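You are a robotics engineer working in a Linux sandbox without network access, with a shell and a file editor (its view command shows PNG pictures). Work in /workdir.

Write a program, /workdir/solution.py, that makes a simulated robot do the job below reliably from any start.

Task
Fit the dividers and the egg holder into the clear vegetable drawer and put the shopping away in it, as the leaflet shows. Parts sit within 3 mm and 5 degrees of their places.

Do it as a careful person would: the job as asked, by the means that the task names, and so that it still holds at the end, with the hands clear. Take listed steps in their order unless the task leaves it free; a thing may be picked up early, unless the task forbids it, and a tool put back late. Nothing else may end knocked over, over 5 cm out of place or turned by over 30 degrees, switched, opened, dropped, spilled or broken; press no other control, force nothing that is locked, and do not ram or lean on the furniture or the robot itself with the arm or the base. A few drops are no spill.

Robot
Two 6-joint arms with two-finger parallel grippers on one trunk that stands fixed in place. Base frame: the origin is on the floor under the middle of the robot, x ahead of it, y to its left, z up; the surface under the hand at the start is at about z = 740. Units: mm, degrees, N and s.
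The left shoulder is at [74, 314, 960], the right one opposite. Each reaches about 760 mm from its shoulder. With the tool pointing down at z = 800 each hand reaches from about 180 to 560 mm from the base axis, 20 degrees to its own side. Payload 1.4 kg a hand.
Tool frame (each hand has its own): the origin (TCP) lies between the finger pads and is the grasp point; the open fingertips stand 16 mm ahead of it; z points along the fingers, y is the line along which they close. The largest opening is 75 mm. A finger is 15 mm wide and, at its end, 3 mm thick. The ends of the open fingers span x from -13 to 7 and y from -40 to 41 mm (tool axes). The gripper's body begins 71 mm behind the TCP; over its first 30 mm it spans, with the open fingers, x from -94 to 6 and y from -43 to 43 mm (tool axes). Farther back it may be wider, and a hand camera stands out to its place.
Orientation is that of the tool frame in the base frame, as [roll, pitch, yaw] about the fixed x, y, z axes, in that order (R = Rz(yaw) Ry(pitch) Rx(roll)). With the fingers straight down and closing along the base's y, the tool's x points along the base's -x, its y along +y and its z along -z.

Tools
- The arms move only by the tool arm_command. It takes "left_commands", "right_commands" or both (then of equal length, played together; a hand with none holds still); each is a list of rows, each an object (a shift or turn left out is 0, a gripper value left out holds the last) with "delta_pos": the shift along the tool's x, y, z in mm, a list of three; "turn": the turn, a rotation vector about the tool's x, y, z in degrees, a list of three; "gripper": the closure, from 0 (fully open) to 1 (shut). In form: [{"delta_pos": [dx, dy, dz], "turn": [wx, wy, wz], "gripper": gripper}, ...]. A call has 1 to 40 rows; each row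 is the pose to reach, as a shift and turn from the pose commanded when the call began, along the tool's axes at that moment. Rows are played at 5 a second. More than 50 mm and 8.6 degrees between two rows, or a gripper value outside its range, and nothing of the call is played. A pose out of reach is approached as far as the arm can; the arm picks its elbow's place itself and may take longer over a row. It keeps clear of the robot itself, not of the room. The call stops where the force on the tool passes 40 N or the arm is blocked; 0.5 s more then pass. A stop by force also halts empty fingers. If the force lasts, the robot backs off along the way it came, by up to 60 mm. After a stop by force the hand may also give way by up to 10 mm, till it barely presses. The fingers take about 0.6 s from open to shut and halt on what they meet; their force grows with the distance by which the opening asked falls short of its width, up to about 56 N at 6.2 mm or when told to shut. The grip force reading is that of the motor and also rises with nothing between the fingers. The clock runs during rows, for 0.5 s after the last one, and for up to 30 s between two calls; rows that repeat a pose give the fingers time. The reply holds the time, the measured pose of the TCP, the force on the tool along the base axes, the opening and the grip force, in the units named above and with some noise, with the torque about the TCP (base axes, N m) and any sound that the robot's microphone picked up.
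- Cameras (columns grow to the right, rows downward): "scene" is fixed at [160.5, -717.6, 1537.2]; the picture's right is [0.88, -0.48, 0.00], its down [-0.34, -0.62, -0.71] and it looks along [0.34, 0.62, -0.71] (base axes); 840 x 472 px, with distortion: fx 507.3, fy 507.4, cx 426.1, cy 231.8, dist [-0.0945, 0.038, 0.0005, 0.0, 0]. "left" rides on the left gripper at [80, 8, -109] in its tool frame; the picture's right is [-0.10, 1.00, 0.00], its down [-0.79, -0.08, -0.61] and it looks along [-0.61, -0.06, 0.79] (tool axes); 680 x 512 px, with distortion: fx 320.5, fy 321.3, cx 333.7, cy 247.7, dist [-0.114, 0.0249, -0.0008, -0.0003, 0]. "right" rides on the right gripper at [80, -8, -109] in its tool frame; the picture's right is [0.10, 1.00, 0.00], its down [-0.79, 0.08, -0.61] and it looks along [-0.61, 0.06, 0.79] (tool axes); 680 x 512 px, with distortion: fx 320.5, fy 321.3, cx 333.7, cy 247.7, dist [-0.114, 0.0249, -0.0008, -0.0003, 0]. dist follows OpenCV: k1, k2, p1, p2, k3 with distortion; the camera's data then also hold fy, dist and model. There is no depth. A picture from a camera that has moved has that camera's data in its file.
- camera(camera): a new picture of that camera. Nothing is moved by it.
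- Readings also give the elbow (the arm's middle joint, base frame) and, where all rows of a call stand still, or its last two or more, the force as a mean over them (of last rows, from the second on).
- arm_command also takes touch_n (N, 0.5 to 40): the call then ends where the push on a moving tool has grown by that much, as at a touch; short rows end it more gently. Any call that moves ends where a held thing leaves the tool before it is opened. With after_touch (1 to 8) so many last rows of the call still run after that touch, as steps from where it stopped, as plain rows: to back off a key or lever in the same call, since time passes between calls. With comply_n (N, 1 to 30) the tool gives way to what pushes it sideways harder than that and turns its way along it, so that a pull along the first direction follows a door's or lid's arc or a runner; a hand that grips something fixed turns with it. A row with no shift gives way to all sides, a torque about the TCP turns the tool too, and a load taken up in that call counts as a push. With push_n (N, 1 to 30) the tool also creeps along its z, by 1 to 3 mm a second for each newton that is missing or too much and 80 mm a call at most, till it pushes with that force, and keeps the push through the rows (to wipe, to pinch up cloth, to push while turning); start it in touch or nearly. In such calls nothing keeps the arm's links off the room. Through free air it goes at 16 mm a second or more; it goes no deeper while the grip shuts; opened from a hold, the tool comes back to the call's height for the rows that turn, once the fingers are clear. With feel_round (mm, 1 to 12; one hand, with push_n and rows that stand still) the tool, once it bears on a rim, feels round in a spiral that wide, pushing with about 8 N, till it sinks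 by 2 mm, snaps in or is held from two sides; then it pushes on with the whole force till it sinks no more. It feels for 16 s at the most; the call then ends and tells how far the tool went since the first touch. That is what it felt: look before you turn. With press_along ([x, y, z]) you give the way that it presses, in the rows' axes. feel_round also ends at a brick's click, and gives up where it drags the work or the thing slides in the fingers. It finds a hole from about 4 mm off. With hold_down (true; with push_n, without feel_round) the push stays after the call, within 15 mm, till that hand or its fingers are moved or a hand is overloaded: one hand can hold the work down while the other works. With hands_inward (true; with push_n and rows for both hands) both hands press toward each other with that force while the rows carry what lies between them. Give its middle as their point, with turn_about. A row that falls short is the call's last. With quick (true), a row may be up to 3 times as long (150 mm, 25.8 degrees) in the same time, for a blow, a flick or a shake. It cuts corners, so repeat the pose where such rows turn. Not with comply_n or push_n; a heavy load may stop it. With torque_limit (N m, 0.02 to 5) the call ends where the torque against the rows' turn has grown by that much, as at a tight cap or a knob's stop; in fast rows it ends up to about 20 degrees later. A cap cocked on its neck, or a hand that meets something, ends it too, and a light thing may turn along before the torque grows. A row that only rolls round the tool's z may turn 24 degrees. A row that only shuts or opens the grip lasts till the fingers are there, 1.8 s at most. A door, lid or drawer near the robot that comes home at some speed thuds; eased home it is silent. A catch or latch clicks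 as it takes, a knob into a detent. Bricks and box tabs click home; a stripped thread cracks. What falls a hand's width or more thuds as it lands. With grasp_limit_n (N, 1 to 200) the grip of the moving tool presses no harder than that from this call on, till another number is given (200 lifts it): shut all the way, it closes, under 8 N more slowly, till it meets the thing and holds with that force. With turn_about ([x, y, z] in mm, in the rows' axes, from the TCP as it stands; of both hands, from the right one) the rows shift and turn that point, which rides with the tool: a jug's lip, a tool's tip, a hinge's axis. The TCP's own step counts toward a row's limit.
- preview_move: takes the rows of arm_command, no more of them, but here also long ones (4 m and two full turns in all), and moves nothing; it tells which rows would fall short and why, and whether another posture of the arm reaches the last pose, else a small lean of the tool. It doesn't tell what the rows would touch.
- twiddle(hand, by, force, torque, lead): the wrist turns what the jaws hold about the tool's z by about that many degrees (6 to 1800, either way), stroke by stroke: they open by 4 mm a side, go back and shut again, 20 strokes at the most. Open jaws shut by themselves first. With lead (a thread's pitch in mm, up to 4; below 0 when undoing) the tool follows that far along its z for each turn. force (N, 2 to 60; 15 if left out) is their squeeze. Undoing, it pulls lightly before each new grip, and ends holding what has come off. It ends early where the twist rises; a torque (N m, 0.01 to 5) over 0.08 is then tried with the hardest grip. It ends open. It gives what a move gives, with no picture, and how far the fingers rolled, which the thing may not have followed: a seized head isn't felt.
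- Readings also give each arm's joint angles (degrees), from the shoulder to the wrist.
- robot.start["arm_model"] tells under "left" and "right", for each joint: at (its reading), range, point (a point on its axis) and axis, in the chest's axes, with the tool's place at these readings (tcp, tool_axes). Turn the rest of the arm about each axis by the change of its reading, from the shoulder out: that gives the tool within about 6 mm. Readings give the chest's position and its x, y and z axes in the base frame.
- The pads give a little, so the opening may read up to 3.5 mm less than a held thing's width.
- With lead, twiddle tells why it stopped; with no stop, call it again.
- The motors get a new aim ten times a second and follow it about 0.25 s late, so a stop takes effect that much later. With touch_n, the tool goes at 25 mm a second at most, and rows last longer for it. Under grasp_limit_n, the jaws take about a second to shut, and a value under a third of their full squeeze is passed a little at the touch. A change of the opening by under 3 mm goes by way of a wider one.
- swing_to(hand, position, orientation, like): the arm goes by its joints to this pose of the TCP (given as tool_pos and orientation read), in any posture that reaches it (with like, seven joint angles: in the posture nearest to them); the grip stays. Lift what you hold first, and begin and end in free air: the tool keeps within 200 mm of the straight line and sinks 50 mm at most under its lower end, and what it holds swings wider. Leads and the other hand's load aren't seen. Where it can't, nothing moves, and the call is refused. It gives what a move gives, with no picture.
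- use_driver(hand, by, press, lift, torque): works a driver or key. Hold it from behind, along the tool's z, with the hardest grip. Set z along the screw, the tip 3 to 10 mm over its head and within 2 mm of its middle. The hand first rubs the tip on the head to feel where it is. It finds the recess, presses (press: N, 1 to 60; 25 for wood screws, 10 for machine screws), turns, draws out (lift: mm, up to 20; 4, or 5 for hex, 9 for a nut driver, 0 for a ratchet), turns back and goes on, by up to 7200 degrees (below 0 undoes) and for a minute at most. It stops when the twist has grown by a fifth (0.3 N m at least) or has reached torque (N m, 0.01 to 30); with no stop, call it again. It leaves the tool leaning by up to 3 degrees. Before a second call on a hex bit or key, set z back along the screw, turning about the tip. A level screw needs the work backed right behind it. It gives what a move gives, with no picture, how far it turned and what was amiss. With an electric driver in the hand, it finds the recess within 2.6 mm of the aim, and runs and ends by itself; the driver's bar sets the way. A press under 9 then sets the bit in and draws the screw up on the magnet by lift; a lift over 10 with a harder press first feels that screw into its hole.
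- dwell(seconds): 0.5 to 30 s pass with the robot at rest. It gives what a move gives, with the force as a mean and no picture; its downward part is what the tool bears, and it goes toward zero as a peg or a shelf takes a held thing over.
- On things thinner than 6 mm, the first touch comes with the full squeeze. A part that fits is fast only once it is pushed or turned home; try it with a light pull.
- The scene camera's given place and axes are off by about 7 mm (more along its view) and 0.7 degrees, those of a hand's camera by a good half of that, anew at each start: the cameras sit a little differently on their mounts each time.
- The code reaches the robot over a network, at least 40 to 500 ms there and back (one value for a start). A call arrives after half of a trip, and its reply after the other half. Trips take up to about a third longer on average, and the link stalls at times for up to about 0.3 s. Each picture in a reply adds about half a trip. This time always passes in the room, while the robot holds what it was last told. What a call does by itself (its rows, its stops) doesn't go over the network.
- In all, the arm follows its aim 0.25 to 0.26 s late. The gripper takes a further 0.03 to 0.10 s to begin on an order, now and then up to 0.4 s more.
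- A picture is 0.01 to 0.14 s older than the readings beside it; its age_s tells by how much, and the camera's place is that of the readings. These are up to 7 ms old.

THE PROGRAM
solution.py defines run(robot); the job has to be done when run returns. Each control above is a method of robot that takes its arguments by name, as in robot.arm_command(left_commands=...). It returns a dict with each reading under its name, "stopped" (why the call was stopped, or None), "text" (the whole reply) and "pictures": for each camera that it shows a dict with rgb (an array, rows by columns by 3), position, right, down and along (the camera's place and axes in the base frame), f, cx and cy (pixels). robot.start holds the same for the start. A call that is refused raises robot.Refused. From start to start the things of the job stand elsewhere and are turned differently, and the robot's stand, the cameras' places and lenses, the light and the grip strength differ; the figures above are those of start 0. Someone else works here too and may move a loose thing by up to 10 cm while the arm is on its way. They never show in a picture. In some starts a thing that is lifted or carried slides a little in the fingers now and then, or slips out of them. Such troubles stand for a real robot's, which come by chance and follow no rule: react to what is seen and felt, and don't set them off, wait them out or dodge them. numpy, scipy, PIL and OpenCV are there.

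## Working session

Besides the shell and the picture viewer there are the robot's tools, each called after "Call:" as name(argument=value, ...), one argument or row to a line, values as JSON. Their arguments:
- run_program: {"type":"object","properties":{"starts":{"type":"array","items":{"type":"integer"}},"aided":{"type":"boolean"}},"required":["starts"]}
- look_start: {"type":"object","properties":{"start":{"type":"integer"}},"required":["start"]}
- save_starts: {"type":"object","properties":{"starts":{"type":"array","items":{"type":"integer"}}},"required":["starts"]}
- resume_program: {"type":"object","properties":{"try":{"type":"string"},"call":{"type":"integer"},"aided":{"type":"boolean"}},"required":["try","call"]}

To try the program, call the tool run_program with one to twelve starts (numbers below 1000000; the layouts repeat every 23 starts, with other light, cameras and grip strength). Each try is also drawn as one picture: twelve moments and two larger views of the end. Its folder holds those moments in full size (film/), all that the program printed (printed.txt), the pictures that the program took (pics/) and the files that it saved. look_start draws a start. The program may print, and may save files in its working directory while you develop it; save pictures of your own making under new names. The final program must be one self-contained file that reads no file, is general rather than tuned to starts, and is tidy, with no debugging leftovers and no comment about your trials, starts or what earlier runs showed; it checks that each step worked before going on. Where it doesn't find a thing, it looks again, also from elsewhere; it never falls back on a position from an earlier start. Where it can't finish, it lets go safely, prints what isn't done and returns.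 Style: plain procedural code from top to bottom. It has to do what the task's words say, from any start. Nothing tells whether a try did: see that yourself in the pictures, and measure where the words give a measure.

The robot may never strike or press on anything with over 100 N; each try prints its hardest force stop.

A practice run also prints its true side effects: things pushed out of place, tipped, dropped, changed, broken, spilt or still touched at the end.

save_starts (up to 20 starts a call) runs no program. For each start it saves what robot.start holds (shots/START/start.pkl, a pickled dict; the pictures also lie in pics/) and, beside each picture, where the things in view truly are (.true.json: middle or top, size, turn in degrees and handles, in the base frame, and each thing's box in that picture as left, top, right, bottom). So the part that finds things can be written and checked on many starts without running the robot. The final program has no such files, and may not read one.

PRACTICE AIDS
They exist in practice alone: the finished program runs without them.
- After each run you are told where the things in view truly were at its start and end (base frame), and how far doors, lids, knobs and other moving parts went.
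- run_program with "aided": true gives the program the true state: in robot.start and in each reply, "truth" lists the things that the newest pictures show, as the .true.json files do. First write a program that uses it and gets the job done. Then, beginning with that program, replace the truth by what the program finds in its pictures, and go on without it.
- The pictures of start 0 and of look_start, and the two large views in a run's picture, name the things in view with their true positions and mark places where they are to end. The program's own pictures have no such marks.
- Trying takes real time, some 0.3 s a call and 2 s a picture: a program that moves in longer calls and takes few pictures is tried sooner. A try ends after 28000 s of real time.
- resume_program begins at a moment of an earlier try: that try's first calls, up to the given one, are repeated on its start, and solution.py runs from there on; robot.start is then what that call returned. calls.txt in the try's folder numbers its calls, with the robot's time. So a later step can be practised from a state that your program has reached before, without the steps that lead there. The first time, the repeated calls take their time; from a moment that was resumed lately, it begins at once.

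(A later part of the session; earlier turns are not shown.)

```bash
cd /workdir && cat dev/src/60_motion.py dev/src/70_survey.py
```

```text
# ---------------------------------------------------------------- moving

# Per joint: the turn over which friction builds up, its growth with the torque, how far the motor
# rests from its aim, and how far it gives way to each N m of a load.
FRICTION_RUN = np.array([0.2, 0.2, 0.95, 0.6, 0.18, 0.32])
FRICTION_PER_NM = np.array([0, 0.03, 0, 0, 0, 0])
USUAL_DROOP = np.array([0.02, -0.08, -0.06, 0.07, 0, 0.02])
SOFTNESS = np.array([0, 0.5, 0.9, 2.4, 2, 0])


class Setback(Exception):
    """A step did not work out."""


def note(reply):
    for hand, arm in ARMS.items():
        take_reading(hand, read_pose(reply, hand))
        arm['opening'] = reply[hand + '_grip_width']


def play(robot, hand, tools, gripper=None, **options):
    """Sends poses, as they are to be commanded, to one arm."""
    arm = ARMS[hand]
    rows = [dict(delta_pos=six[:3].tolist(), turn=six[3:].tolist()) for six in to_six(inverse(arm['aim']) @ tools)]
    if gripper is not None:
        rows = [dict(row, gripper=gripper) for row in rows]
    reply = robot.arm_command(**{hand + '_commands': rows}, **options)
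    arm['aim'] = arm['eased'] = tools[-1]
    DEBUG_PLAY(hand, tools, gripper, options, reply)
    if arm['holds'] and 'heard: crash' in reply['text']:
        THINGS[arm['holds']]['broken'] = True
    if reply['stopped']:
        arm['aim'] = arm['eased'] = read_pose(reply, hand)
        note(reply)
        resync(robot, hand)
        raise Setback('the %s arm stopped: %s' % (hand, reply['stopped']))
    note(reply)


def aim_for(hand, q, run):
    """The motors' aim for a posture: it leads by what the load and, after a run, friction hold back."""
    arm = ARMS[hand]
    own, loaded = (gravity_torque(hand, q, load) for load in (0.0, arm['load']))
    friction = FRICTION_LAG + FRICTION_PER_NM * (own - 9.2) + BACKLASH
    aim = q + USUAL_DROOP + arm['droop'] - SOFTNESS * (loaded - own) + friction * np.tanh(run / FRICTION_RUN)
    return np.clip(aim, JOINT_LOW + (0, 0, 16, 0, 0, 0), JOINT_HIGH)


def follow(robot, hand, path, step, **options):
    """Moves through joint angles, with rows about a step (mm) apart."""
    rows, last, run = [backward(hand, ARMS[hand]['aim'])], ARMS[hand]['joints'], np.zeros(6)
    for q in path:
        run, last = np.where(run * (q - last) < 0, 0, run) + q - last, q
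        rows.extend(between(hand, rows[-1], aim_for(hand, q, run), step))
    slowing = [rows[-1] + share * (rows[-2] - rows[-1]) for share in (0.4, 0.1, 0)]
    tools = forward(hand, np.array(rows[1:-1] + slowing))
    for start in range(0, len(tools), 24):
        play(robot, hand, tools[start:start + 24], **options)
    ARMS[hand]['eased'] = forward(hand, aim_for(hand, path[-1], np.zeros(6)))
    DEBUG_MOVE(hand, path, step)


def travel(robot, hand, q):
    """Goes to a posture through free air."""
    path = route(hand, q) if joint_room(q) > -2 else None
    if path is None:
        raise Setback('no free way for the %s arm' % hand)
    ARMS[hand]['droop'] *= 0.5
    follow(robot, hand, path, 28 if ARMS[hand]['holds'] else 40)


def miss(hand, tool):
    """How far the hand is from a pose, in mm; a degree counts as two."""
    return norm(to_six(inverse(tool) @ where(hand)) * (1, 1, 1, 2, 2, 2))


def glide(robot, hand, tool, step=12.0, **options):
    """Moves the hand straight to a pose."""
    start = where(hand)
    six = to_six(inverse(start) @ tool)
    shares = np.linspace(0, 1, int(max(norm(six[:3]), 5 * norm(six[3:])) / step) + 2)[1:]
    path = joints_for(hand, start @ np.array([from_six(share * six) for share in shares]))
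    if not np.isfinite(path[-1]).all():
        raise Setback('out of reach for the %s arm' % hand)
    follow(robot, hand, path[np.isfinite(path).all(1)], step + 10, **options)
    return path[-1]


def settle(robot, hand, tool, tolerance, step=12.0):
    """Glides to a pose in free air and corrects till the readings agree with it."""
    for _ in range(3):
        q = glide(robot, hand, tool, step)
        off = miss(hand, tool)
        ARMS[hand]['droop'] += 0.7 * off ** 2 / (off ** 2 + 9) * np.clip(q - ARMS[hand]['joints'], -1, 1)
        if off < tolerance:
            break


def set_fingers(robot, hand, opening, force=200):
    """Opens or shuts the fingers and waits till they stand still. Meanwhile the arm's aim does not
    lead it any more, or it would creep on."""
    for _ in range(4):
        before = ARMS[hand]['opening']
        play(robot, hand, np.array([ARMS[hand]['eased']] * 2), 1 - opening / FULL_OPEN, grasp_limit_n=force)
        if min(abs(ARMS[hand]['opening'] - before), abs(ARMS[hand]['opening'] - opening)) < 0.4:
            break


def resync(robot, hand):
    """After a stop the commanded pose is unknown; this sets it to where the arm stands."""
    arm = ARMS[hand]
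    angles = Rotation.from_matrix(arm['aim'][:3, :3]).as_euler('xyz', degrees=True)
    try:
        note(robot.swing_to(hand=hand, position=arm['aim'][:3, 3].tolist(), orientation=angles.tolist(),
                            like=np.insert(arm['joints'], 2, 0).tolist()))
    except robot.Refused:
        pass


def park(robot, hand):
    q = joints_for(hand, moved(pointing(70.0 * SIDE[hand], 15.0), (150, 560 * SIDE[hand], 1020)))
    if norm(q - ARMS[hand]['joints']) > 10:
        travel(robot, hand, q)


def take_view(robot, camera):
    reply = robot.camera(camera=camera)
    view = make_view(camera, reply['pictures'][camera])
    DEBUG_VIEW(view, reply)
    return view


def look(robot, camera):
    """Takes a new picture into the filter. Tells for each thing in sight whether the picture bears it out.
    A thing that should be in plain sight on the table and is not there is marked as lost."""
    view = take_view(robot, camera)
    fits = track(view)
    DEBUG_FITS(view, fits, [arm['holds'] for arm in ARMS.values()] + ['drawer'])
    fits = {name: fits[name] for name in shaped_things() if name in fits}
    for name, fit in fits.items() if any(fit['good'] for fit in fits.values()) else ():
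        if fit['support'] < 0.17 and fit['count'] > 60 and THINGS[name]['parent'] is None:
            THINGS[name]['lost'] = name != 'leaflet'
            DEBUG('  GONE', name)
    return {name: fit['good'] for name, fit in fits.items() if fit['good'] or fit['count'] > 15}
# ---------------------------------------------------------------- finding everything

SHOPPING = {'egg': 6, 'mandarin': 4, 'rice cake': 2, 'radish': 1, 'bottle': 2}
# Where the left hand looks at the table from (x, y, z, azimuth, tilt); the right one mirrors it.
LOOKOUTS = [(300, 560, 980, 15, 0), (300, 260, 980, 0, 0), (340, 60, 1000, -25, 10), (480, 90, 1020, -25, 24),
            (470, 120, 980, -75, 22), (540, 360, 1000, 0, 25), (400, 400, 980, 10, 10), (460, 500, 1000, 45, 18)]


def all_named(sort):
    return ['%s %d' % (sort, k + 1) for k in range(SHOPPING[sort])]


def missing(names):
    return [name for name in names if name not in shaped_things()]


def sweep(robot, turn):
    """Pictures of the whole table, with the hands turned by so much from their usual lookouts."""
    views = []
    for hand, side in SIDE.items():
        park(robot, OTHER[hand])
        for x, y, z, azimuth, tilt in np.array(LOOKOUTS, float):
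            q = joints_for(hand, moved(pointing(azimuth * side + turn, tilt), (x, y * side + turn, z)))
            if joint_room(q) > 0 and route(hand, q) is not None:
                travel(robot, hand, q)
                set_fingers(robot, hand, FULL_OPEN)
                views.append(take_view(robot, hand))
        park(robot, hand)
    return views


def track_all(views):
    for view in views:
        fits = track(view)
        DEBUG_FITS(view, fits, [])


def sightings(views):
    """Where each picture by itself seems to show the drawer, the clearest first, as the picture and the pose."""
    kind, trials = KINDS['drawer'], []
    places, leeway = on_table(*grid(span(380, 680, 10), span(-300, 300, 10))), np.diag(np.square([12, 12, 10, 3, 3, 3]))
    for view in views:
        for pose in propose([view], kind, places, spin(Z, span(-20, 20, 4)), 2):
            fit = fit_outline(view, kind, view['pose'], pose, room_solids([]), np.zeros(6), leeway)
            if fit and fit['support'] > 0.5:
                trials.append((fit['count'] * (fit['support'] - 0.45), view, pose))
    return [trial[1:] for trial in sorted(trials, key=lambda trial: -trial[0])]


def lock_on(name, views):
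    """Finds the drawer in one hand's pictures, and with it the errors of that arm's readings. These are
    some degrees at first, so several sightings are followed up and the one that all pictures bear out is kept."""
    before, outcomes = snapshot(), []
    for first, pose in sightings(views)[:6]:
        FILTER.update(mean=before['mean'].copy(), cov=before['cov'].copy())
        set_thing(name, None, pose, [25, 25, 0.3, 0, 0, 4])
        others = sorted((view for view in views if view is not first),
                        key=lambda view: -outline_score(view, KINDS['drawer'], inverse(view['pose'][None]) @ pose)[1][0])
        for view in [first] + others:
            track(view, False)
        after = snapshot()
        fits = list(filter(None, (track(view, False).get(name) for view in views)))
        support = sum(fit['count'] * fit['support'] for fit in fits) / (sum(fit['count'] for fit in fits) + 20)
        outcomes.append((support, pose, after))
    DEBUG('  lock on', name, np.round([outcome[0] for outcome in outcomes], 2))
    support, pose, after = max(outcomes, key=lambda outcome: outcome[0], default=(0, np.eye(4), before))
    THINGS[name]['base'] = pose
    FILTER.update(after)
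    return support > 0.55


def find_drawer(views):
    """Locks both arms on to the drawer; tells whether each has seen it."""
    twins = {'left': 'drawer', 'right': 'drawer 2'}
    for name in twins.values():
        set_thing(name, None, np.eye(4), np.zeros(6))
        THINGS[name]['lost'] = True
    before = snapshot()
    for hand, name in twins.items():
        THINGS[name]['lost'] = False
        locked = lock_on(name, [view for view in views if view['camera'] == hand + ' camera'])
        THINGS[name]['lost'] = True
        if not locked:
            FILTER.update(before)
            return False
    THINGS['drawer']['lost'] = False
    unite('drawer', 'drawer 2')
    for view in views:
        track(view, False)
    return True


def find_rest(views):
    """Looks in the pictures for all that is not found yet; tells whether nothing is missing any more."""
    x, y = where('drawer')[:2, 3]
    if missing(['leaflet']):
        find(['leaflet'], views, on_table(*grid(x + span(150, 280, 5), y + span(-130, 80, 6))), span(-14, 14, 2))
    if missing(['rack']) and find(['rack'], views, on_table(*grid(span(230, 450, 4), span(-300, 220, 8))), 90 + span(-15, 15, 1.5)):
        for name, (x, y) in RACK_PLACES.items():
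            set_thing(name, 'rack', shift(x, y, RACK_FLOOR), [1.5, 0.7, 0.3, 1, 0.2, 0.3])
    loose = [['egg holder'], ['carton'], *map(all_named, ['radish', 'rice cake', 'bottle', 'mandarin'])]
    for names in filter(None, map(missing, loose)):
        find(names, views, free_places())
    track_all(views)
    if missing(all_named('egg')):
        holes = [] if missing(['carton']) else [where('carton') @ carton_holes()]
        find(missing(all_named('egg')), views, np.vstack([free_places()] + holes))
        track_all(views)
    return not missing(sum(loose, ['leaflet', 'rack']) + all_named('egg'))


def survey(robot):
    """Finds the things, and with them the errors of the cameras and arms."""
    views = []
    for turn in (0, 20, -20):
        views += sweep(robot, turn)
        if ('drawer' in shaped_things() or find_drawer(views)) and find_rest(views):
            break
    if missing(['drawer', 'leaflet', 'rack']):
        raise Setback('not found: %s' % ', '.join(missing(['drawer', 'leaflet', 'rack'])))
    FILTER['table'] = Delaunay(np.vstack([carry(where(name), thing_balls(name, 20)[:, :3])[:, :2] for name in shaped_things()]))


def haunts(name, points, radius):
    """Where a lost thing may stand: within a radius of some points, also in the seats made for it."""
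    sort = sort_of(name)
    places = [free_places([other for other in THINGS if THINGS[other]['parent'] == name])]
    if sort in GRIPS:
        parent, seats = seats_of(name)
        places.append(where(parent) @ seats)
    if name in RACK_PLACES:
        x, y = RACK_PLACES[name]
        return np.vstack([places[-1], where('rack') @ shift(x + span(-20, 20, 4), y, RACK_FLOOR)])
    if sort in GRIPS:
        places.append(where('drawer') @ shift(*grid(span(-100, 100, 5), span(-170, 170, 5)), FLOOR))
    if sort == 'egg' and not missing(['carton']):
        places.append(where('carton') @ carton_holes())
    places = np.vstack(places)
    return places[(norm(places[:, None, :2, 3] - points[:, :2]) < radius).any(1)]


def peek(robot, point, distance, turn, hand=None):
    """A picture of a point from the nearer hand, or the given one; None where it has no view of it."""
    hand = hand or min(ARMS, key=lambda hand: norm(SHOULDER[hand] - point))
    park(robot, OTHER[hand])
    q = viewpoint(hand, point, distance, robot_balls(OTHER[hand]), turn)
    if q is None or route(hand, q) is None:
        return None
    travel(robot, hand, q)
    set_fingers(robot, hand, FULL_OPEN)
    return take_view(robot, hand)


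def seek(robot, name):
    """Looks for a lost thing where it was, then from other sides, then all over the table."""
    thing = THINGS[name]
    thing['sought in vain'] = thing.get('sought in vain', 0) + 1
    points = np.array([where(name)[:3, 3], thing.get('last stood', where(name))[:3, 3]])
    points[:, 2] = TABLE_Z + 25
    points = points[:1] if norm(points[0] - points[1]) < 100 else points[::-1]
    views, yaws = [], [0.0] if name in RACK_PLACES else None
    for turns in ([0, 45], [-45], None):
        new = [peek(robot, point, 330, turn) for point in points for turn in turns] if turns else sweep(robot, 0)
        track_all(filter(None, new))
        views += filter(None, new)
        if views and find([name], views, haunts(name, points, 170 if turns else 999), yaws, True):
            thing.update({'lost': False, 'sought in vain': 0})
            tips = 5 if sort_of(name) in TOPPLES else 1
            loosen(name, [0, 0, 2, tips, tips, 0], where(name) @ middle_of(name))
            for view in views:
                track(view, False, [name])
            if name != 'drawer' and (abs(relative(name, 'drawer')[:2, 3]) < (INNER_X, INNER_Y)).all():
                hang_on(name, 'egg holder' if sort_of(name) == 'egg' and seat_under(name) is not None else 'drawer')
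            DEBUG('  found', name, where(name)[:3, 3], 'tilt %.0f' % slant(where(name)), 'was', points[-1])
            return


def seek_lost(robot):
    """Seeks all that is lost and still whole, the large things first."""
    lost = [name for name, thing in THINGS.items()
            if thing.get('lost') and not thing.get('broken') and thing.get('sought in vain', 0) < 2]
    for name in sorted(lost, key=lambda name: -THINGS[name]['kind']['size']):
        seek(robot, name)
```

```bash
cd /workdir && sed -n '/^>> cross divider 1/,/^>> egg holder/p' runs/026_start111/debug.txt | grep -vE "^  v[0-9]+|^ +play|^ +glide" | cut -c1-170 | head -60; echo; sed -n 86,140p runs/026_start106/debug.txt | cut -c1-200
```

```text
>> cross divider 1 to drawer left cost 0.2 [0.1 0.  0. ] at [295. 170.] grasp [ 1.88 -0.   57.32] tilt 20 call 97 view 43
   at grasp, miss [-0.86  0.14 -0.36 -0.07 -0.06  0.  ] opening 28.1
   gripped 3.1 miss [-0.13 -0.47  0.31  0.13  0.05 -0.19]
   slid [ 0.76  0.17  1.11 -0.12 -0.58  0.93] doubt [0.43 0.4  0.44 0.18 0.32 0.33] cost 0.0 ['left', 'right'] True
   stage 88 off [ 0.35 -0.4  -1.03  0.35  1.09 -1.14] doubt [0.41 0.46 0.41 0.16 0.29 0.27] True
   stage 72 off [ 0.6  -0.1  -0.09  0.61  0.88  0.15] doubt [0.43 0.51 0.42 0.16 0.29 0.25] True
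  strays {'cross divider 1': np.float64(0.73)}
   stage 45 off [ 0.66  0.06 14.34  0.95  1.07  4.98] doubt [0.51 0.56 0.52 0.22 0.34 0.28] True
AGAIN the cross divider 1 does not go down
   slid [ 0.68  0.1   0.67 -0.22  0.28  0.07] doubt [0.42 0.38 0.42 0.21 0.3  0.27] cost 0.0 ['left', 'right'] True
   stage 88 off [ 1.64 -1.34 -1.67  1.64 -0.62 -1.88] doubt [0.41 0.46 0.39 0.19 0.28 0.25] True
   stage 88 off [-0.13 -0.41 -1.43 -0.13 -0.02 -1.51] doubt [0.4  0.45 0.38 0.18 0.28 0.23] True
   stage 72 off [-0.8   0.58  2.08 -0.79  0.33  2.95] doubt [0.43 0.51 0.42 0.18 0.29 0.23] True
   stage 45 off [-4.68  1.46 11.09 -4.59  1.42 16.28] doubt [0.46 0.53 0.45 0.17 0.3  0.22] True
AGAIN the cross divider 1 does not go down
   slid [ 0.45  0.09  0.17 -0.13  0.39 -0.05] doubt [0.41 0.34 0.41 0.17 0.29 0.24] cost 0.0 ['left', 'right'] True
   stage 88 off [-1.25 -0.26  0.25 -1.25 -0.54 -0.06] doubt [0.42 0.49 0.4  0.17 0.28 0.23] True
   stage 72 off [ 0.11 -0.28 -1.29  0.11 -0.32 -1.52] doubt [0.43 0.51 0.42 0.17 0.28 0.22] True
   stage 45 off [-2.45  1.58  3.77 -2.43  1.51  5.97] doubt [0.47 0.54 0.46 0.17 0.3  0.22] True
AGAIN the cross divider 1 does not go down
   slid [-0.49 -0.03  0.12 -0.01  0.55 -0.08] doubt [0.38 0.33 0.4  0.17 0.29 0.26] cost 0.0 ['left', 'right'] True
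   stage 88 off [ 0.95 -1.12 -1.77  0.96 -1.15 -3.09] doubt [0.37 0.45 0.37 0.17 0.28 0.26] True
   stage 88 off [ 0.11 -0.27  0.08  0.11 -0.58  0.25] doubt [0.37 0.47 0.36 0.16 0.27 0.25] True
   stage 72 off [ 1.15 -0.28 -1.33  1.15 -0.87 -1.4 ] doubt [0.38 0.51 0.39 0.16 0.29 0.25] True
   stage 45 off [ 1.8  -0.04 13.2   1.92  1.81  7.41] doubt [0.39 0.53 0.42 0.16 0.3  0.25] True
AGAIN the cross divider 1 does not go down
   slid [ 0.27  0.03  0.05 -0.04  0.21  0.01] doubt [0.38 0.33 0.39 0.16 0.3  0.27] cost 0.0 ['left', 'right'] True
   stage 88 off [ 0.32  0.19 -2.22  0.33 -0.8  -3.61] doubt [0.37 0.44 0.37 0.16 0.28 0.26] True
   stage 88 off [-0.33 -0.06 -1.34 -0.32 -0.26 -2.44] doubt [0.37 0.44 0.36 0.16 0.28 0.25] True
   stage 72 off [-0.59 -0.62 -0.28 -0.59 -1.    0.09] doubt [0.38 0.5  0.39 0.16 0.29 0.25] True
   stage 45 off [-5.31  2.08 10.5  -5.17  2.03 16.9 ] doubt [0.38 0.51 0.41 0.16 0.29 0.25] True
AGAIN the cross divider 1 does not go down
   slid [ 0.08  0.01  0.95 -0.04  0.37  0.08] doubt [0.37 0.32 0.39 0.16 0.29 0.27] cost 0.0 ['left', 'right'] True
   stage 88 off [ 0.97  1.05  0.06  0.99  0.57 -2.12] doubt [0.37 0.48 0.37 0.17 0.28 0.26] True
   stage 72 off [ 0.96 -1.13 -1.96  0.96 -1.31 -2.93] doubt [0.38 0.52 0.39 0.16 0.28 0.26] True
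   stage 45 off [ 0.59  0.34 -2.65  0.59  1.01 -2.98] doubt [0.41 0.54 0.43 0.16 0.31 0.25] True
   at release, miss [-0.71 -1.63 -1.75  0.27 -0.08  0.42]
   ends [ 0.35 -0.15  0.56  0.73  0.19  0.01] in drawer [-38.62 -61.95   3.56] True
>> egg holder to drawer left cost 0.5 [0.5 0.  0. ] at [428. 377.] grasp [-2.34  0.   45.81] tilt 5 call 171 view 79

   at release, miss [ 0.07  0.65 -1.2  -0.13  0.11 -0.  ]
  v36 l: drar=0.69/0.4/133
   ends [-0.7  -0.15  0.32  0.33  0.05 -0.  ] in drawer [ 79.96 -51.6    3.32] True
>> cross divider 2 to drawer left cost 0.1 [0.1 0.  0. ] at [248. -68.] grasp [ 1.97 -0.   57.65] tilt 10 call 83 view 37
  v37 l: drar=0.74/1.6/128
  v38 l: drar=0.74/2.1/128
   at grasp, miss [ 1.59 -0.64  1.14  0.23  0.37 -0.07] opening 27.5
   gripped 3.1 miss [ 1.32 -1.02  1.08  0.26  0.32 -0.12]
   call 94 t 226.8 stopped in row 10 (left hand): the held thing left the tool; the commanded pose is now the measured one []
SETBACK the left arm stopped: stopped in row 10 (left hand): the held thing left the tool; the commanded pose is now the measured one
  v39 r: 
  v40 r: 
cross divider 2 0.28(247,-79,744,89,t0) 0.22(247,-55,744,89,t0)
  v41 r: 
cross divider 2 0.22(247,-59,744,89,t0) 0.20(247,-83,744,89,t0) 0.10(456,86,742,2,t0) 0.07(461,-38,742,2,t0)
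  v42 l: 
  v43 l: !egg4=0.41/0.2/25
  v44 l: 
  v45 l: 
  v46 l: 
  v47 l: 
  v48 l: 
  v49 l: 
  v50 r: 
  v51 r: 
  v52 r: 
  v53 r: 
  v54 r: !rad1=0.36/0.0/11
  v55 r: 
  v56 r: 
  v57 r: 
cross divider 2 0.16(247,-79,744,89,t0) 0.15(247,-59,744,89,t0)
>> cross divider 1 to drawer left cost 0.1 [0.1 0.  0. ] at [249. 202.] grasp [ 1.97 -0.   57.65] tilt 10 call 138 view 58
  v58 l: drar=0.83/0.8/152
  v59 l: drar=0.82/1.2/134
   at grasp, miss [ 0.4  -0.01 -0.48  0.22 -0.02 -0.03] opening 28.2
   gripped 3.1 miss [ 0.6  -0.49  0.2   0.22  0.05 -0.1 ]
  v60 l: drar=0.71/1.4/180 !shor=0.33/0.7/16
  v61 r: drar=0.69/1.2/160 cro1=0.75/1.8/76
   slid [-1.82 -0.01 -0.6   0.01  1.03 -0.53] doubt [0.45 0.37 0.43 0.15 0.31 0.31] cost 0.0 ['left', 'right'] True
  v62 r: drar=0.71/0.4/158 cro1=0.78/1.2/79
   stage 88 off [ 1.29 -0.42  0.16  1.3  -1.6  -1.27] doubt [0.44 0.48 0.4  0.15 0.28 0.25] True
  v63 r: drar=0.71/0.3/160 cro1=0.77/0.9/73
   stage 88 off [-0.37  0.34  0.85 -0.37 -0.19  0.88] doubt [0.44 0.5  0.4  0.14 0.28 0.23] True
  v64 r: drar=0.70/0.3/172 cro1=0.83/0.9/77
   stage 72 off [-0.15 -0.31 -0.72 -0.15 -0.74 -0.17] doubt [0.45 0.54 0.42 0.14 0.28 0.21] True
  strays {'cross divider 1': np.float64(0.67)}
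  v65 r: drar=0.69/0.3/170 cro1=0.85/0.6/64
   stage 45 off [ 2.75  1.37  5.86  3.17  1.23 -5.39] doubt [0.58 0.59 0.56 0.21 0.36 0.25] True
AGAIN the cross divider 1 does not go down
  v66 l: drar=0.80/0.7/153 !shor=0.28/0.5/13
  v67 r: drar=0.68/2.0/158 cro1=0.73/0.8/80
   slid [-0.22 -0.09  0.1   0.08 -0.18  0.04] doubt [0.44 0.39 0.42 0.2  0.29 0.25] cost 0.0 ['left', 'right'] True
  v68 r: drar=0.71/0.5/164 cro1=0.79/1.1/78
   stage 88 off [ 0.41 -1.02  0.78  0.41 -1.12  0.83] doubt [0.42 0.44 0.38 0.19 0.27 0.22] True
```

```bash
cd /workdir && cat dev/src/40_vision.py
```

```text
# ---------------------------------------------------------------- seeing

RANDOM = np.random.default_rng(0)


def project(view, points):
    """Pixels of points given in the camera's frame; those that it can't see land far outside."""
    lens = view['lens']
    k1, k2, p1, p2, k3 = lens['dist']
    depth = np.maximum(points[..., 2], 1e-3)
    x, y = points[..., 0] / depth, points[..., 1] / depth
    seen = (x * x + y * y < 3.5) & (depth > 15)
    x, y = np.where(seen, x, -2.5), np.where(seen, y, -2.5)
    r = x * x + y * y
    bulge = 1 + r * (k1 + r * (k2 + r * k3))
    column = lens['f'] * (x * bulge + 2 * p1 * x * y + p2 * (r + 2 * x * x)) + lens['cx']
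    row = lens['fy'] * (y * bulge + p1 * (r + 2 * y * y) + 2 * p2 * x * y) + lens['cy']
    return np.where(seen[..., None], np.stack([column, row], -1), -999.0)


def pixel(image, at):
    """Nearest pixels; outside the picture, those of its border."""
    height, width = image.shape[:2]
    row, column = np.clip(at[..., 1] + 0.5, 0, height - 1).astype(int), np.clip(at[..., 0] + 0.5, 0, width - 1).astype(int)
    return image.reshape(height * width, *image.shape[2:]).take(row * width + column, 0)


def colour_match(colours, which, shade=0.0):
    """How well colours fit their ranges, from 0 to 1; shade allows them to be that much darker."""
    ranges = COLOUR_RANGE[np.asarray(which, int)] - np.float32([[shade, 0], [0, 0], [0, 0]])
    excess = np.maximum(np.maximum(ranges[..., 0] - colours, colours - ranges[..., 1]), 0) / COLOUR_SOFT
    return np.exp(-0.5 * norm(excess) ** 2)


def mask_robot(view):
    """Marks the border of the picture and the pixels that the robot may cover."""
    mask = np.zeros(view['colour'].shape[:2], np.uint8)
    cv2.rectangle(mask, (0, 0), (mask.shape[1] - 1, mask.shape[0] - 1), 1, 5)
    to_camera = inverse(where(view['camera']))
    for hand, arm in ARMS.items():
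        balls = hand_balls(arm['opening'])
        points = carry(to_camera @ where(hand), balls[:, :3])
        for finger in np.split(points[:2 * len(FINGER_POINTS)], 2):
            for low, high in ((-15, 17), (-33, -13), (-70, -29)):
                at = project(view, finger[(FINGER_POINTS[:, 2] > low) & (FINGER_POINTS[:, 2] < high)])
                if (at > -999).all():
                    hull = cv2.convexHull(at.round().astype(np.int32))
                    cv2.fillConvexPoly(mask, hull, 1)
                    cv2.polylines(mask, [hull], True, 1, int(2 + 5 * view['lens']['f'] / norm(finger[0])))
        links = arm_balls(hand, arm['joints'])
        points = np.vstack([points[-len(BODY_BALLS):], carry(to_camera, links[:, :3])])
        for at, point, radius in zip(project(view, points), points, np.r_[BODY_BALLS[:, 3], links[:, 3]]):
            if at[0] > -999 and point[2] > 2 * radius:
                cv2.circle(mask, tuple(at.astype(int).tolist()), int((radius + 4) * view['lens']['f'] / point[2]), 1, -1)
    view['masked'] = mask > 0


def make_view(camera, picture):
    """Prepares a picture: its colours relative to the table's wood, and what the robot hides."""
    if camera in ARMS:
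        take_reading(camera, picture_pose(picture) @ inverse(THINGS[camera + ' camera']['base']))
    rgb = cv2.GaussianBlur(picture['rgb'].astype(np.float32), (0, 0), 0.8) + 6
    red, green, blue = np.moveaxis(np.log(rgb), -1, 0)
    colour = np.dstack([(red + green + blue) / 3, red - blue, green - (red + blue) / 2])
    view = dict(camera=camera + ' camera', lens={key: picture[key] for key in ('f', 'fy', 'cx', 'cy', 'dist')}, colour=colour,
                arms=postures(), pose=where(camera + ' camera'))
    mask_robot(view)
    table = np.stack(grid(span(240, 820, 8), span(-720, 650, 8), [TABLE_Z]), -1)
    at = project(view, carry(inverse(where(view['camera'])), table))
    at = at[~pixel(view['masked'], at)]
    sample = pixel(colour, at)
    at = at[(abs(sample[:, 1] - 0.65) < 0.3) & (abs(sample[:, 2] - 0.03) < 0.09)]
    eye = THINGS[view['camera']]
    if len(at) > 30:
        eye['wood'] = np.median(pixel(colour, at), 0), np.median(pixel(rgb, at), 0)
    wood_colour, wood_rgb = eye.get('wood', (np.float32([4.1, 0.6, 0.03]), np.float32([80, 62, 45])))
    view.update(colour=(colour - wood_colour).astype(np.float16), light=(2000 * rgb / wood_rgb).astype(np.uint16))
    DEBUG(view.update(picture=picture) if '__OFFLINE__' in globals() else None)
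    return view


def postures():
    return {hand: (arm['joints'], arm['opening']) for hand, arm in ARMS.items()}


def return_to(arms):
    """Sets the filter's arms to postures that they once had."""
    for hand, (q, opening) in arms.items():
        advance_arm(hand, q)
        ARMS[hand]['opening'] = opening


def outline(view, kind, poses):
    """Outline samples of a kind at a stack of poses in the camera's frame.

    Returns for each sample: its pose's number, its edge, the outward way in the thing's frame,
    the pixel, the outward way in the picture, and pixels per mm."""
    edges = kind['edges']
    eyes = inverse(poses)[:, :3, 3]
    first = eyes @ edges[:, 3:6].T - (edges[:, :3] * edges[:, 3:6]).sum(1)
    second = eyes @ edges[:, 6:9].T - (edges[:, :3] * edges[:, 6:9]).sum(1)
    which, k = np.nonzero((first * second < 0) & ((first > 0) | (edges[:, 10] == 0)))
    edges = edges[k]
    outward = unit(edges[:, 3:6] * abs(second[which, k, None]) + edges[:, 6:9] * abs(first[which, k, None]))
    edges[:, :3] += edges[:, 11:12] * outward
    axes = poses[which, :3, :3]
    point = np.einsum('nij,nj->ni', axes, edges[:, :3]) + poses[which, :3, 3]
    way = np.einsum('nij,nj->ni', axes, outward)
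    at = project(view, point)
    tangent = unit(project(view, point + 0.2 * unit(np.cross(point, way))) - at)
    normal = np.c_[tangent[:, 1], -tangent[:, 0]]
    scale = ((project(view, point + 0.2 * way) - at) * normal).sum(1) / 0.2
    return which, edges, outward, at, normal, scale


def room_solids(names, known=None):
    """The solids of these things: for each the pose of its middle in the base frame, and its row."""
    poses, rows = [np.zeros((0, 4, 4))], [np.zeros((0, 8))]
    for name in names:
        solids = THINGS[name]['kind']['solids']
        poses.append(locate(name, known)[0] @ shift(*solids[:, :3].T))
        rows.append(solids)
    return np.concatenate(poses), np.concatenate(rows)


def hidden(points, eye, solids):
    """Which of the points have a solid between them and the eye."""
    poses, rows = solids
    to_solid = inverse(poses)
    start = carry(to_solid, points)
    way = carry(to_solid, eye[None]) - start + 1e-9
    ends = np.stack([(sign * (rows[:, None, 3:6] + 0.5) - start) / way for sign in (-1, 1)])
    enter, leave = np.maximum(ends.min(0).max(-1), 1.5 / norm(way)), np.minimum(ends.max(0).min(-1), 1)
    s, k = np.nonzero(enter < leave)
    share = enter[s, k] + (leave - enter)[s, k] * np.array([[0.25], [0.5], [0.75]])
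    inside = solid_distance(rows[s], start[s, k] + share[..., None] * way[s, k]).min(0) < 0.5
    return np.isin(np.arange(len(points)), k[inside])


def edge_candidates(view, at, normal, colours, reach, masked):
    """The likeliest edges along each sample's normal: their offsets (pixels) and weights."""
    steps = np.arange(-reach - 3, reach + 4)
    line = at[:, None] + steps[:, None] * normal[:, None]
    profile = 0
    for aside in (-1.5, 0, 1.5):
        spots = (line + aside * normal[:, None, ::-1] * (1, -1)).astype(np.float32)
        profile = profile + cv2.remap(view['light'], spots[..., 0], spots[..., 1], cv2.INTER_LINEAR,
                                      borderMode=cv2.BORDER_REPLICATE).astype(np.float32)
    slope = norm(profile[:, 4:-2] - profile[:, 2:-4])
    before, middle, after = slope[:, :-2], slope[:, 1:-1], slope[:, 2:]
    offset = steps[4:-4] + np.clip((before - after) / (2 * (before - 2 * middle + after) - 1e-9), -0.5, 0.5)
    lit, shaded = (colour_match(pixel(view['colour'], line), colours[:, None], shade) for shade in (0, 1.1))
    match = 0.15 * lit + 0.85 * shaded
    inner, outer = np.maximum(match[:, 1:-7], match[:, 2:-6]), match[:, 7:-1]
    contrast = middle / norm(profile[:, 4:-4])
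    weight = contrast ** 2 / (contrast ** 2 + 0.04 ** 2) * inner * (1 - 0.25 * outer)
    weight *= (middle > before) & (middle >= after) & ~(masked & pixel(view['masked'], line[:, 4:-4]))
    best = np.argsort(-weight, 1)[:, :4]
    return np.take_along_axis(offset, best, 1), np.take_along_axis(weight, best, 1)


def fit_outline(view, kind, camera, pose, solids, mean, cov):
    """Fits a kind's outline to a picture, given a prior on the shift and turn from its pose.

    Returns None where too little of it is in sight."""
    start = pose @ from_six(mean)
    _, edges, outward, at, normal, scale = outline(view, kind, (inverse(camera) @ start)[None])
    masked = kind is not KINDS['fingers']
    keep = np.flatnonzero(~pixel(view['masked'], at) if masked else at[:, 0] > 0)
    cells = np.c_[at[keep] // 5, normal[keep] > 0]
    keep = keep[np.unique(cells, axis=0, return_index=True)[1]]
    keep = keep[~hidden(carry(start, edges[keep, :3]), camera[:3, 3], solids)]
    if len(keep) < 8:
        return None
    edges, outward, at, normal, scale = (a[keep] for a in (edges, outward, at, normal, scale))
    rate = scale[:, None] * np.c_[outward, np.radians(np.cross(edges[:, :3], outward))]
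    spread = np.percentile(np.sqrt(((rate @ cov) * rate).sum(1).clip(0)), 90)
    offset, weight = edge_candidates(view, at, normal, edges[:, 9], int(np.clip(2.5 * spread + 5, 6, 60)), masked)
    noise = np.hypot(0.5, kind['rough'] * scale)
    values, vectors = np.linalg.eigh(cov)
    root = vectors * np.sqrt(values.clip(0))
    white = rate @ root

    def closeness(guess, blur):
        miss = (offset - (guess @ white.T)[..., None]) / np.hypot(noise, blur)[:, None]
        return weight * np.exp(-0.5 * miss ** 2)

    def merit(guess, blur):
        return np.log(closeness(guess, blur).max(-1) + 0.2).sum(-1) - (guess ** 2).sum(-1)

    guesses, width = np.zeros((1, 6)), 1.3
    while spread * width > 1.5:
        drawn = guesses[RANDOM.integers(len(guesses), size=400)] + RANDOM.normal(size=(400, 6)) * width
        drawn, width = np.vstack([guesses, drawn]), width / 2
        guesses = drawn[np.argsort(-merit(drawn, spread * width * 0.7))[:12]]
    for blur in (1.5, 1.0, 0.7, 0.5, 0.3, 0, 0):
        close = closeness(guesses, blur)
        share = close / (close.sum(-1, keepdims=True) + 0.08) / (noise ** 2 + blur ** 2)[:, None] / 3
        normal_matrix = np.einsum('gn,ni,nj->gij', share.sum(-1), white, white) + np.eye(6)
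        guesses = np.linalg.solve(normal_matrix, ((share * offset).sum(-1) @ white)[..., None])[..., 0]
    best = np.argmax(merit(guesses, 0))
    information = rate.T @ (share[best].sum(-1)[:, None] * rate)
    return dict(count=len(keep), support=closeness(guesses[best], 1.0).max(-1).mean(), surprise=norm(guesses[best]),
                change=root @ guesses[best], information=information,
                pull=rate.T @ (share[best] * offset).sum(-1) + information @ mean,
                DEBUG=(edges, outward, at, normal, scale, offset, close[best], rate))


def shaped_things():
    return [name for name, thing in THINGS.items() if thing['kind'] and thing['kind'] is not KINDS['fingers']
            and not thing.get('lost')]


def solids_around(name, known=None):
    return room_solids([other for other in shaped_things() if other != name and 'fingers' not in name], known)


def to_fit(view):
    """The things whose outlines are to be fitted to a picture, the large ones first."""
    hand = THINGS[view['camera']]['parent']
    edge_on = [name for name in RACK_PLACES if hand and ARMS[hand]['holds'] == name]
    fingers = [hand + ' fingers'] if hand and ARMS[hand]['opening'] > FULL_OPEN - 0.6 else []
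    return fingers + sorted((name for name in shaped_things() if name not in edge_on + ['rack']),
                            key=lambda name: -THINGS[name]['kind']['size'])


def fit_all(view, names):
    """Updates the filter with the outline of each of these things that is in sight; returns their fits."""
    prior_mean, prior_cov = FILTER['mean'].copy(), FILTER['cov'].copy()
    for _ in range(3):
        mask_robot(view)
        known, fits = {}, {}
        camera, camera_twist = locate(view['camera'], known)
        mean, cov = prior_mean.copy(), prior_cov.copy()
        for name in names:
            pose, twist = locate(name, known)
            kind = THINGS[name]['kind']
            change = np.linalg.solve(adjoint(pose), twist - camera_twist)
            expected, shared = change @ (mean - FILTER['mean']), cov @ change.T
            fit = fit_outline(view, kind, camera, pose, solids_around(name, known), expected, change @ shared)
            if fit is None:
                continue
            fits[name] = fit
            fit['good'] = fit['support'] > 0.42 and fit['surprise'] < 5
            if fit['good']:
                floor = np.diag(np.repeat([1, np.degrees(1 / kind['size'])], 3) ** 2) * (0.15 + kind['rough'] / 2) ** 2
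                soften = inverse(np.eye(6) + fit['information'] @ floor)
                information, pull = soften @ fit['information'], soften @ fit['pull']
                gain = shared @ inverse(np.eye(6) + information @ change @ shared)
                mean = mean + gain @ (pull - information @ expected)
                cov = cov - gain @ information @ shared.T
        FILTER.update(mean=mean, cov=(cov + cov.T) / 2)
        view['pose'] = where(view['camera'])
        if norm(to_six(inverse(camera) @ view['pose']) * (1, 1, 1, 4, 4, 4)) < 4:
            break
    return fits


def stray_of(name):
    """How far a thing may have slid in the fingers or been nudged, and along which axes."""
    parent, size = THINGS[name]['parent'], THINGS[name]['kind']['size']
    if parent in ARMS:
        return [5, 0.1, 6, 0.2, 10, 0.2], where(parent)
    if name in RACK_PLACES:
        return [0.3, 0, 3, 0, 120 / size, 0] if parent == 'drawer' else [2, 1, 3, 1, 120 / size, 0.3], where(name)
    if parent == 'egg holder':
        return [0.5, 0.5, 1.5, 10, 10, 0], where(name) @ shift(0, 0, 16)
    lean = 4 * (sort_of(name) in ('egg', 'mandarin'))
    return [5, 5, 1.0 * (parent is not None), lean, lean, 200 / size], where(name)


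def has_strayed(view, name, fit):
    """Whether the picture shows a thing clearly better a little aside of where it is thought to be."""
    held = THINGS[name]['parent'] in ARMS
    enough, resting = 20 + 10 * held + 40 * (name == 'egg holder'), name in RACK_PLACES and not held
    if fit['count'] < enough or 'fingers' in name or (fit['good'] and fit['support'] > (0.5 if resting else 0.7)):
        return False
    spread = spread_of(name, *stray_of(name))
    wider = fit_outline(view, THINGS[name]['kind'], view['pose'], where(name), solids_around(name), np.zeros(6),
                        spread @ spread.T + np.diag(doubt(name, view['camera']) ** 2))
    return bool(wider) and wider['support'] > max(0.55, fit['support'] + (0.12 if fit['surprise'] < 5 else -0.03))


def track(view, may_stray=True, names=None):
    """Takes a picture into the filter, all of it or only some things. Returns the fit of each thing in sight."""
    now = postures()
    return_to(view['arms'])
    before, names = snapshot(), names or to_fit(view)
    fits = fit_all(view, names)
    strays = [name for name, fit in fits.items() if may_stray and has_strayed(view, name, fit)]
    if strays:
        DEBUG('  strays', {name: round(fits[name]['support'], 2) for name in strays})
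        FILTER.update(before)
        for name in strays:
            loosen(name, *stray_of(name))
        fits = fit_all(view, names)
    return_to(now)
    return fits


def edge_maps(view):
    """How much every second pixel looks like an edge (0 to 250), for eight ways of its normal."""
    if 'edge maps' not in view:
        light = cv2.GaussianBlur(view['light'].astype(np.float32), (0, 0), 1.0)
        across, down = (cv2.Sobel(light, -1, *way) / 4 / norm(light)[..., None] for way in ((1, 0), (0, 1)))
        slopes = [(2500 * np.minimum(norm(across * np.cos(a) + down * np.sin(a)), 0.1)).astype(np.uint8)
                  for a in np.float32(np.arange(8) * np.pi / 8)]
        ridges = [cv2.dilate(cv2.subtract(slopes[k], slopes[k - 4]), np.ones((3, 3))) for k in range(8)]
        view['edge maps'] = np.dstack([cv2.GaussianBlur(ridge, (0, 0), 1.5)[::2, ::2] for ridge in ridges])
    return view['edge maps']


def colour_score(view, kind, poses):
    """For poses in the camera's frame: the summed match of the spots in sight, and their number."""
    at = project(view, carry(poses, kind['spots'][:, :3]))
    seen = ~pixel(view['masked'], at)
    return (colour_match(pixel(view['colour'], at), kind['spots'][:, 3]) * seen).sum(1), seen.sum(1)


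def outline_score(view, kind, poses):
    """The same for the outline."""
    sparse = dict(edges=kind['edges'][np.random.default_rng(0).permutation(len(kind['edges']))[:450]])
    which, edges, _, at, normal, _ = outline(view, sparse, poses)
    seen = ~pixel(view['masked'], at)
    which, edges, at, normal = which[seen], edges[seen], at[seen], normal[seen]
    way = np.round(np.arctan2(normal[:, 1], normal[:, 0]) * 8 / np.pi).astype(int) % 8
    score = pixel(edge_maps(view), at / 2)[np.arange(len(at)), way] / 250
    score *= colour_match(pixel(view['colour'], at - 4 * normal), edges[:, 9])
    return np.bincount(which, score, len(poses)), np.bincount(which, minlength=len(poses))


def pooled(scorer, views, kind, poses, slack):
    """A score's mean over all that the pictures show of each pose; slack favours what is well seen."""
    sums = np.zeros((2, len(poses)))
    for view in views:
        to_camera = inverse(view['pose'])
        middles = carry(to_camera, poses[:, :3, 3])
        margin = kind['size'] * view['lens']['f'] / norm(middles)[:, None]
        at = project(view, middles)
        near = ((at > -margin) & (at < view['masked'].shape[::-1] + margin)).all(1)
        near = np.flatnonzero(near & (norm(middles) < 1.9 * view['lens']['f'] + kind['size']))
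        batch = 4000 if scorer is colour_score else 300
        for start in range(0, len(near), batch):
            some = near[start:start + batch]
            sums[:, some] += scorer(view, kind, to_camera @ poses[some])
    return sums[0] / (sums[1] + slack)


def on_table(x, y, yaw=0.0):
    return shift(x, y, TABLE_Z) @ spin(Z, yaw)


def propose(views, kind, places, turns, wanted):
    """The likeliest poses of a kind, well apart from each other, among these places and turns."""
    middle = dict(spots=kind['spots'][[np.argmin(norm(carry(turns[0], kind['spots'][:, :3])[:, :2]))]], size=0)
    places = places[pooled(colour_score, views, middle, places @ turns[0], 0.3) > 0.25]
    colour = np.array([pooled(colour_score, views, kind, places @ turn, 0.3 * len(kind['spots'])) for turn in turns])
    turn, place = np.nonzero(colour > 0.4 * colour.max(initial=0))
    poses, colour = places[place] @ turns[turn], colour[turn, place]
    colour *= 1 - 0.8 * pooled(colour_score, views, dict(kind, spots=kind['around']), poses, 0.1)
    best = np.argsort(-colour)[:1500]
    poses, score = poses[best], pooled(outline_score, views, kind, poses[best], 25) * colour[best]
    chosen = []
    while len(chosen) < wanted and score.max(initial=0) > 0.02:
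        chosen.append(poses[np.argmax(score)])
        score[norm(poses[:, :3, 3] - chosen[-1][:3, 3]) < 20] = 0
    return chosen


def refine(views, name, pose, solids):
    """Fits the place and the tilt of a round thing to all the pictures together."""
    spread = np.linalg.solve(adjoint(np.eye(4)), adjoint(middle_of(name))) * (3, 3, 3, 9, 9, 0)
    mean, cov = np.zeros(6), spread @ spread.T
    for view in views * 2:
        fit = fit_outline(view, KINDS[sort_of(name)], view['pose'], pose, solids, mean, cov)
        if fit and fit['support'] > 0.3:
            mean = mean + fit['change']
            cov = cov @ inverse(np.eye(6) + fit['information'] @ cov) + spread @ spread.T / 9
    return pose @ from_six(mean)


def confirm(views, kind, pose, solids):
    """How well the pictures bear out a kind at about this pose, from 0 to 1."""
    cov = np.diag(np.square([3, 3, 1.5, 0.4, 0.4, 3 if kind['period'] else 0.01]))
    fits = [(view, fit_outline(view, kind, view['pose'], pose, solids, np.zeros(6), cov)) for view in views]
    fits = [(view, fit) for view, fit in fits if fit]
    if not fits:
        return 0.0
    support = sum(fit['support'] * fit['count'] for _, fit in fits) / (sum(fit['count'] for _, fit in fits) + 10)
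    return support * np.sqrt(pooled(colour_score, [view for view, _ in fits], kind, pose[None], 0.1)[0])


def distance_to(solids, points):
    """Distance from each point to the nearest solid."""
    least = np.full(len(points), 999.0)
    for pose, row in zip(*solids):
        least = np.minimum(least, solid_distance(row, carry(inverse(pose), points)))
    return least


def free_places(leave_out=()):
    """Places all over the table on which no known thing stands."""
    places = on_table(*grid(span(215, 850, 5), span(-790, 660, 5)))
    solids = room_solids([name for name in shaped_things() if name not in leave_out])
    return places[distance_to(solids, places[:, :3, 3] + 8 * Z) > 12]


def find(names, views, places, yaws=None, may_topple=False):
    """Looks for things of one kind at these places; returns the names of those that it found."""
    sort = sort_of(names[0])
    kind, solids = KINDS[sort], room_solids([name for name in shaped_things() if name not in names])
    yaws = np.arange(0, kind['period'] or 1, 8.0) if yaws is None else np.array(yaws)
    poses = propose(views, kind, places, spin(Z, yaws), len(names) + 4)
    scored = [(confirm(views, kind, pose, solids), pose) for pose in poses]
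    for tilt in TOPPLES[sort][1] if may_topple and sort in TOPPLES else ():
        poses = propose(views, kind, places, toppled(sort, tilt, np.arange(0, 360, 20.0)), 8)
        poses = [refine(views, sort, pose, solids) for pose in poses]
        scored += [(confirm(views, kind, pose, solids) - 0.05, pose) for pose in poses]
    scored.sort(key=lambda pair: -pair[0])
    DEBUG(names[0], ' '.join('%.2f(%d,%d,%d,%d,t%d)' % (score, *pose[:3, 3], heading(pose), slant(pose)) for score, pose in scored[:len(names) + 4]))
    found = []
    for score, pose in scored:
        alike = [name for name in shaped_things() if THINGS[name]['kind'] is kind and (name in found or name not in names)]
        if score > 0.3 and len(found) < len(names) and distance_to(room_solids(alike), (pose @ middle_of(sort))[None, :3, 3] + Z)[0] > 12:
            found.append(names[len(found)])
            set_thing(found[-1], None, pose, [5, 5, 0.3, 0, 0, 4 if kind['period'] else 0])
    return found
```

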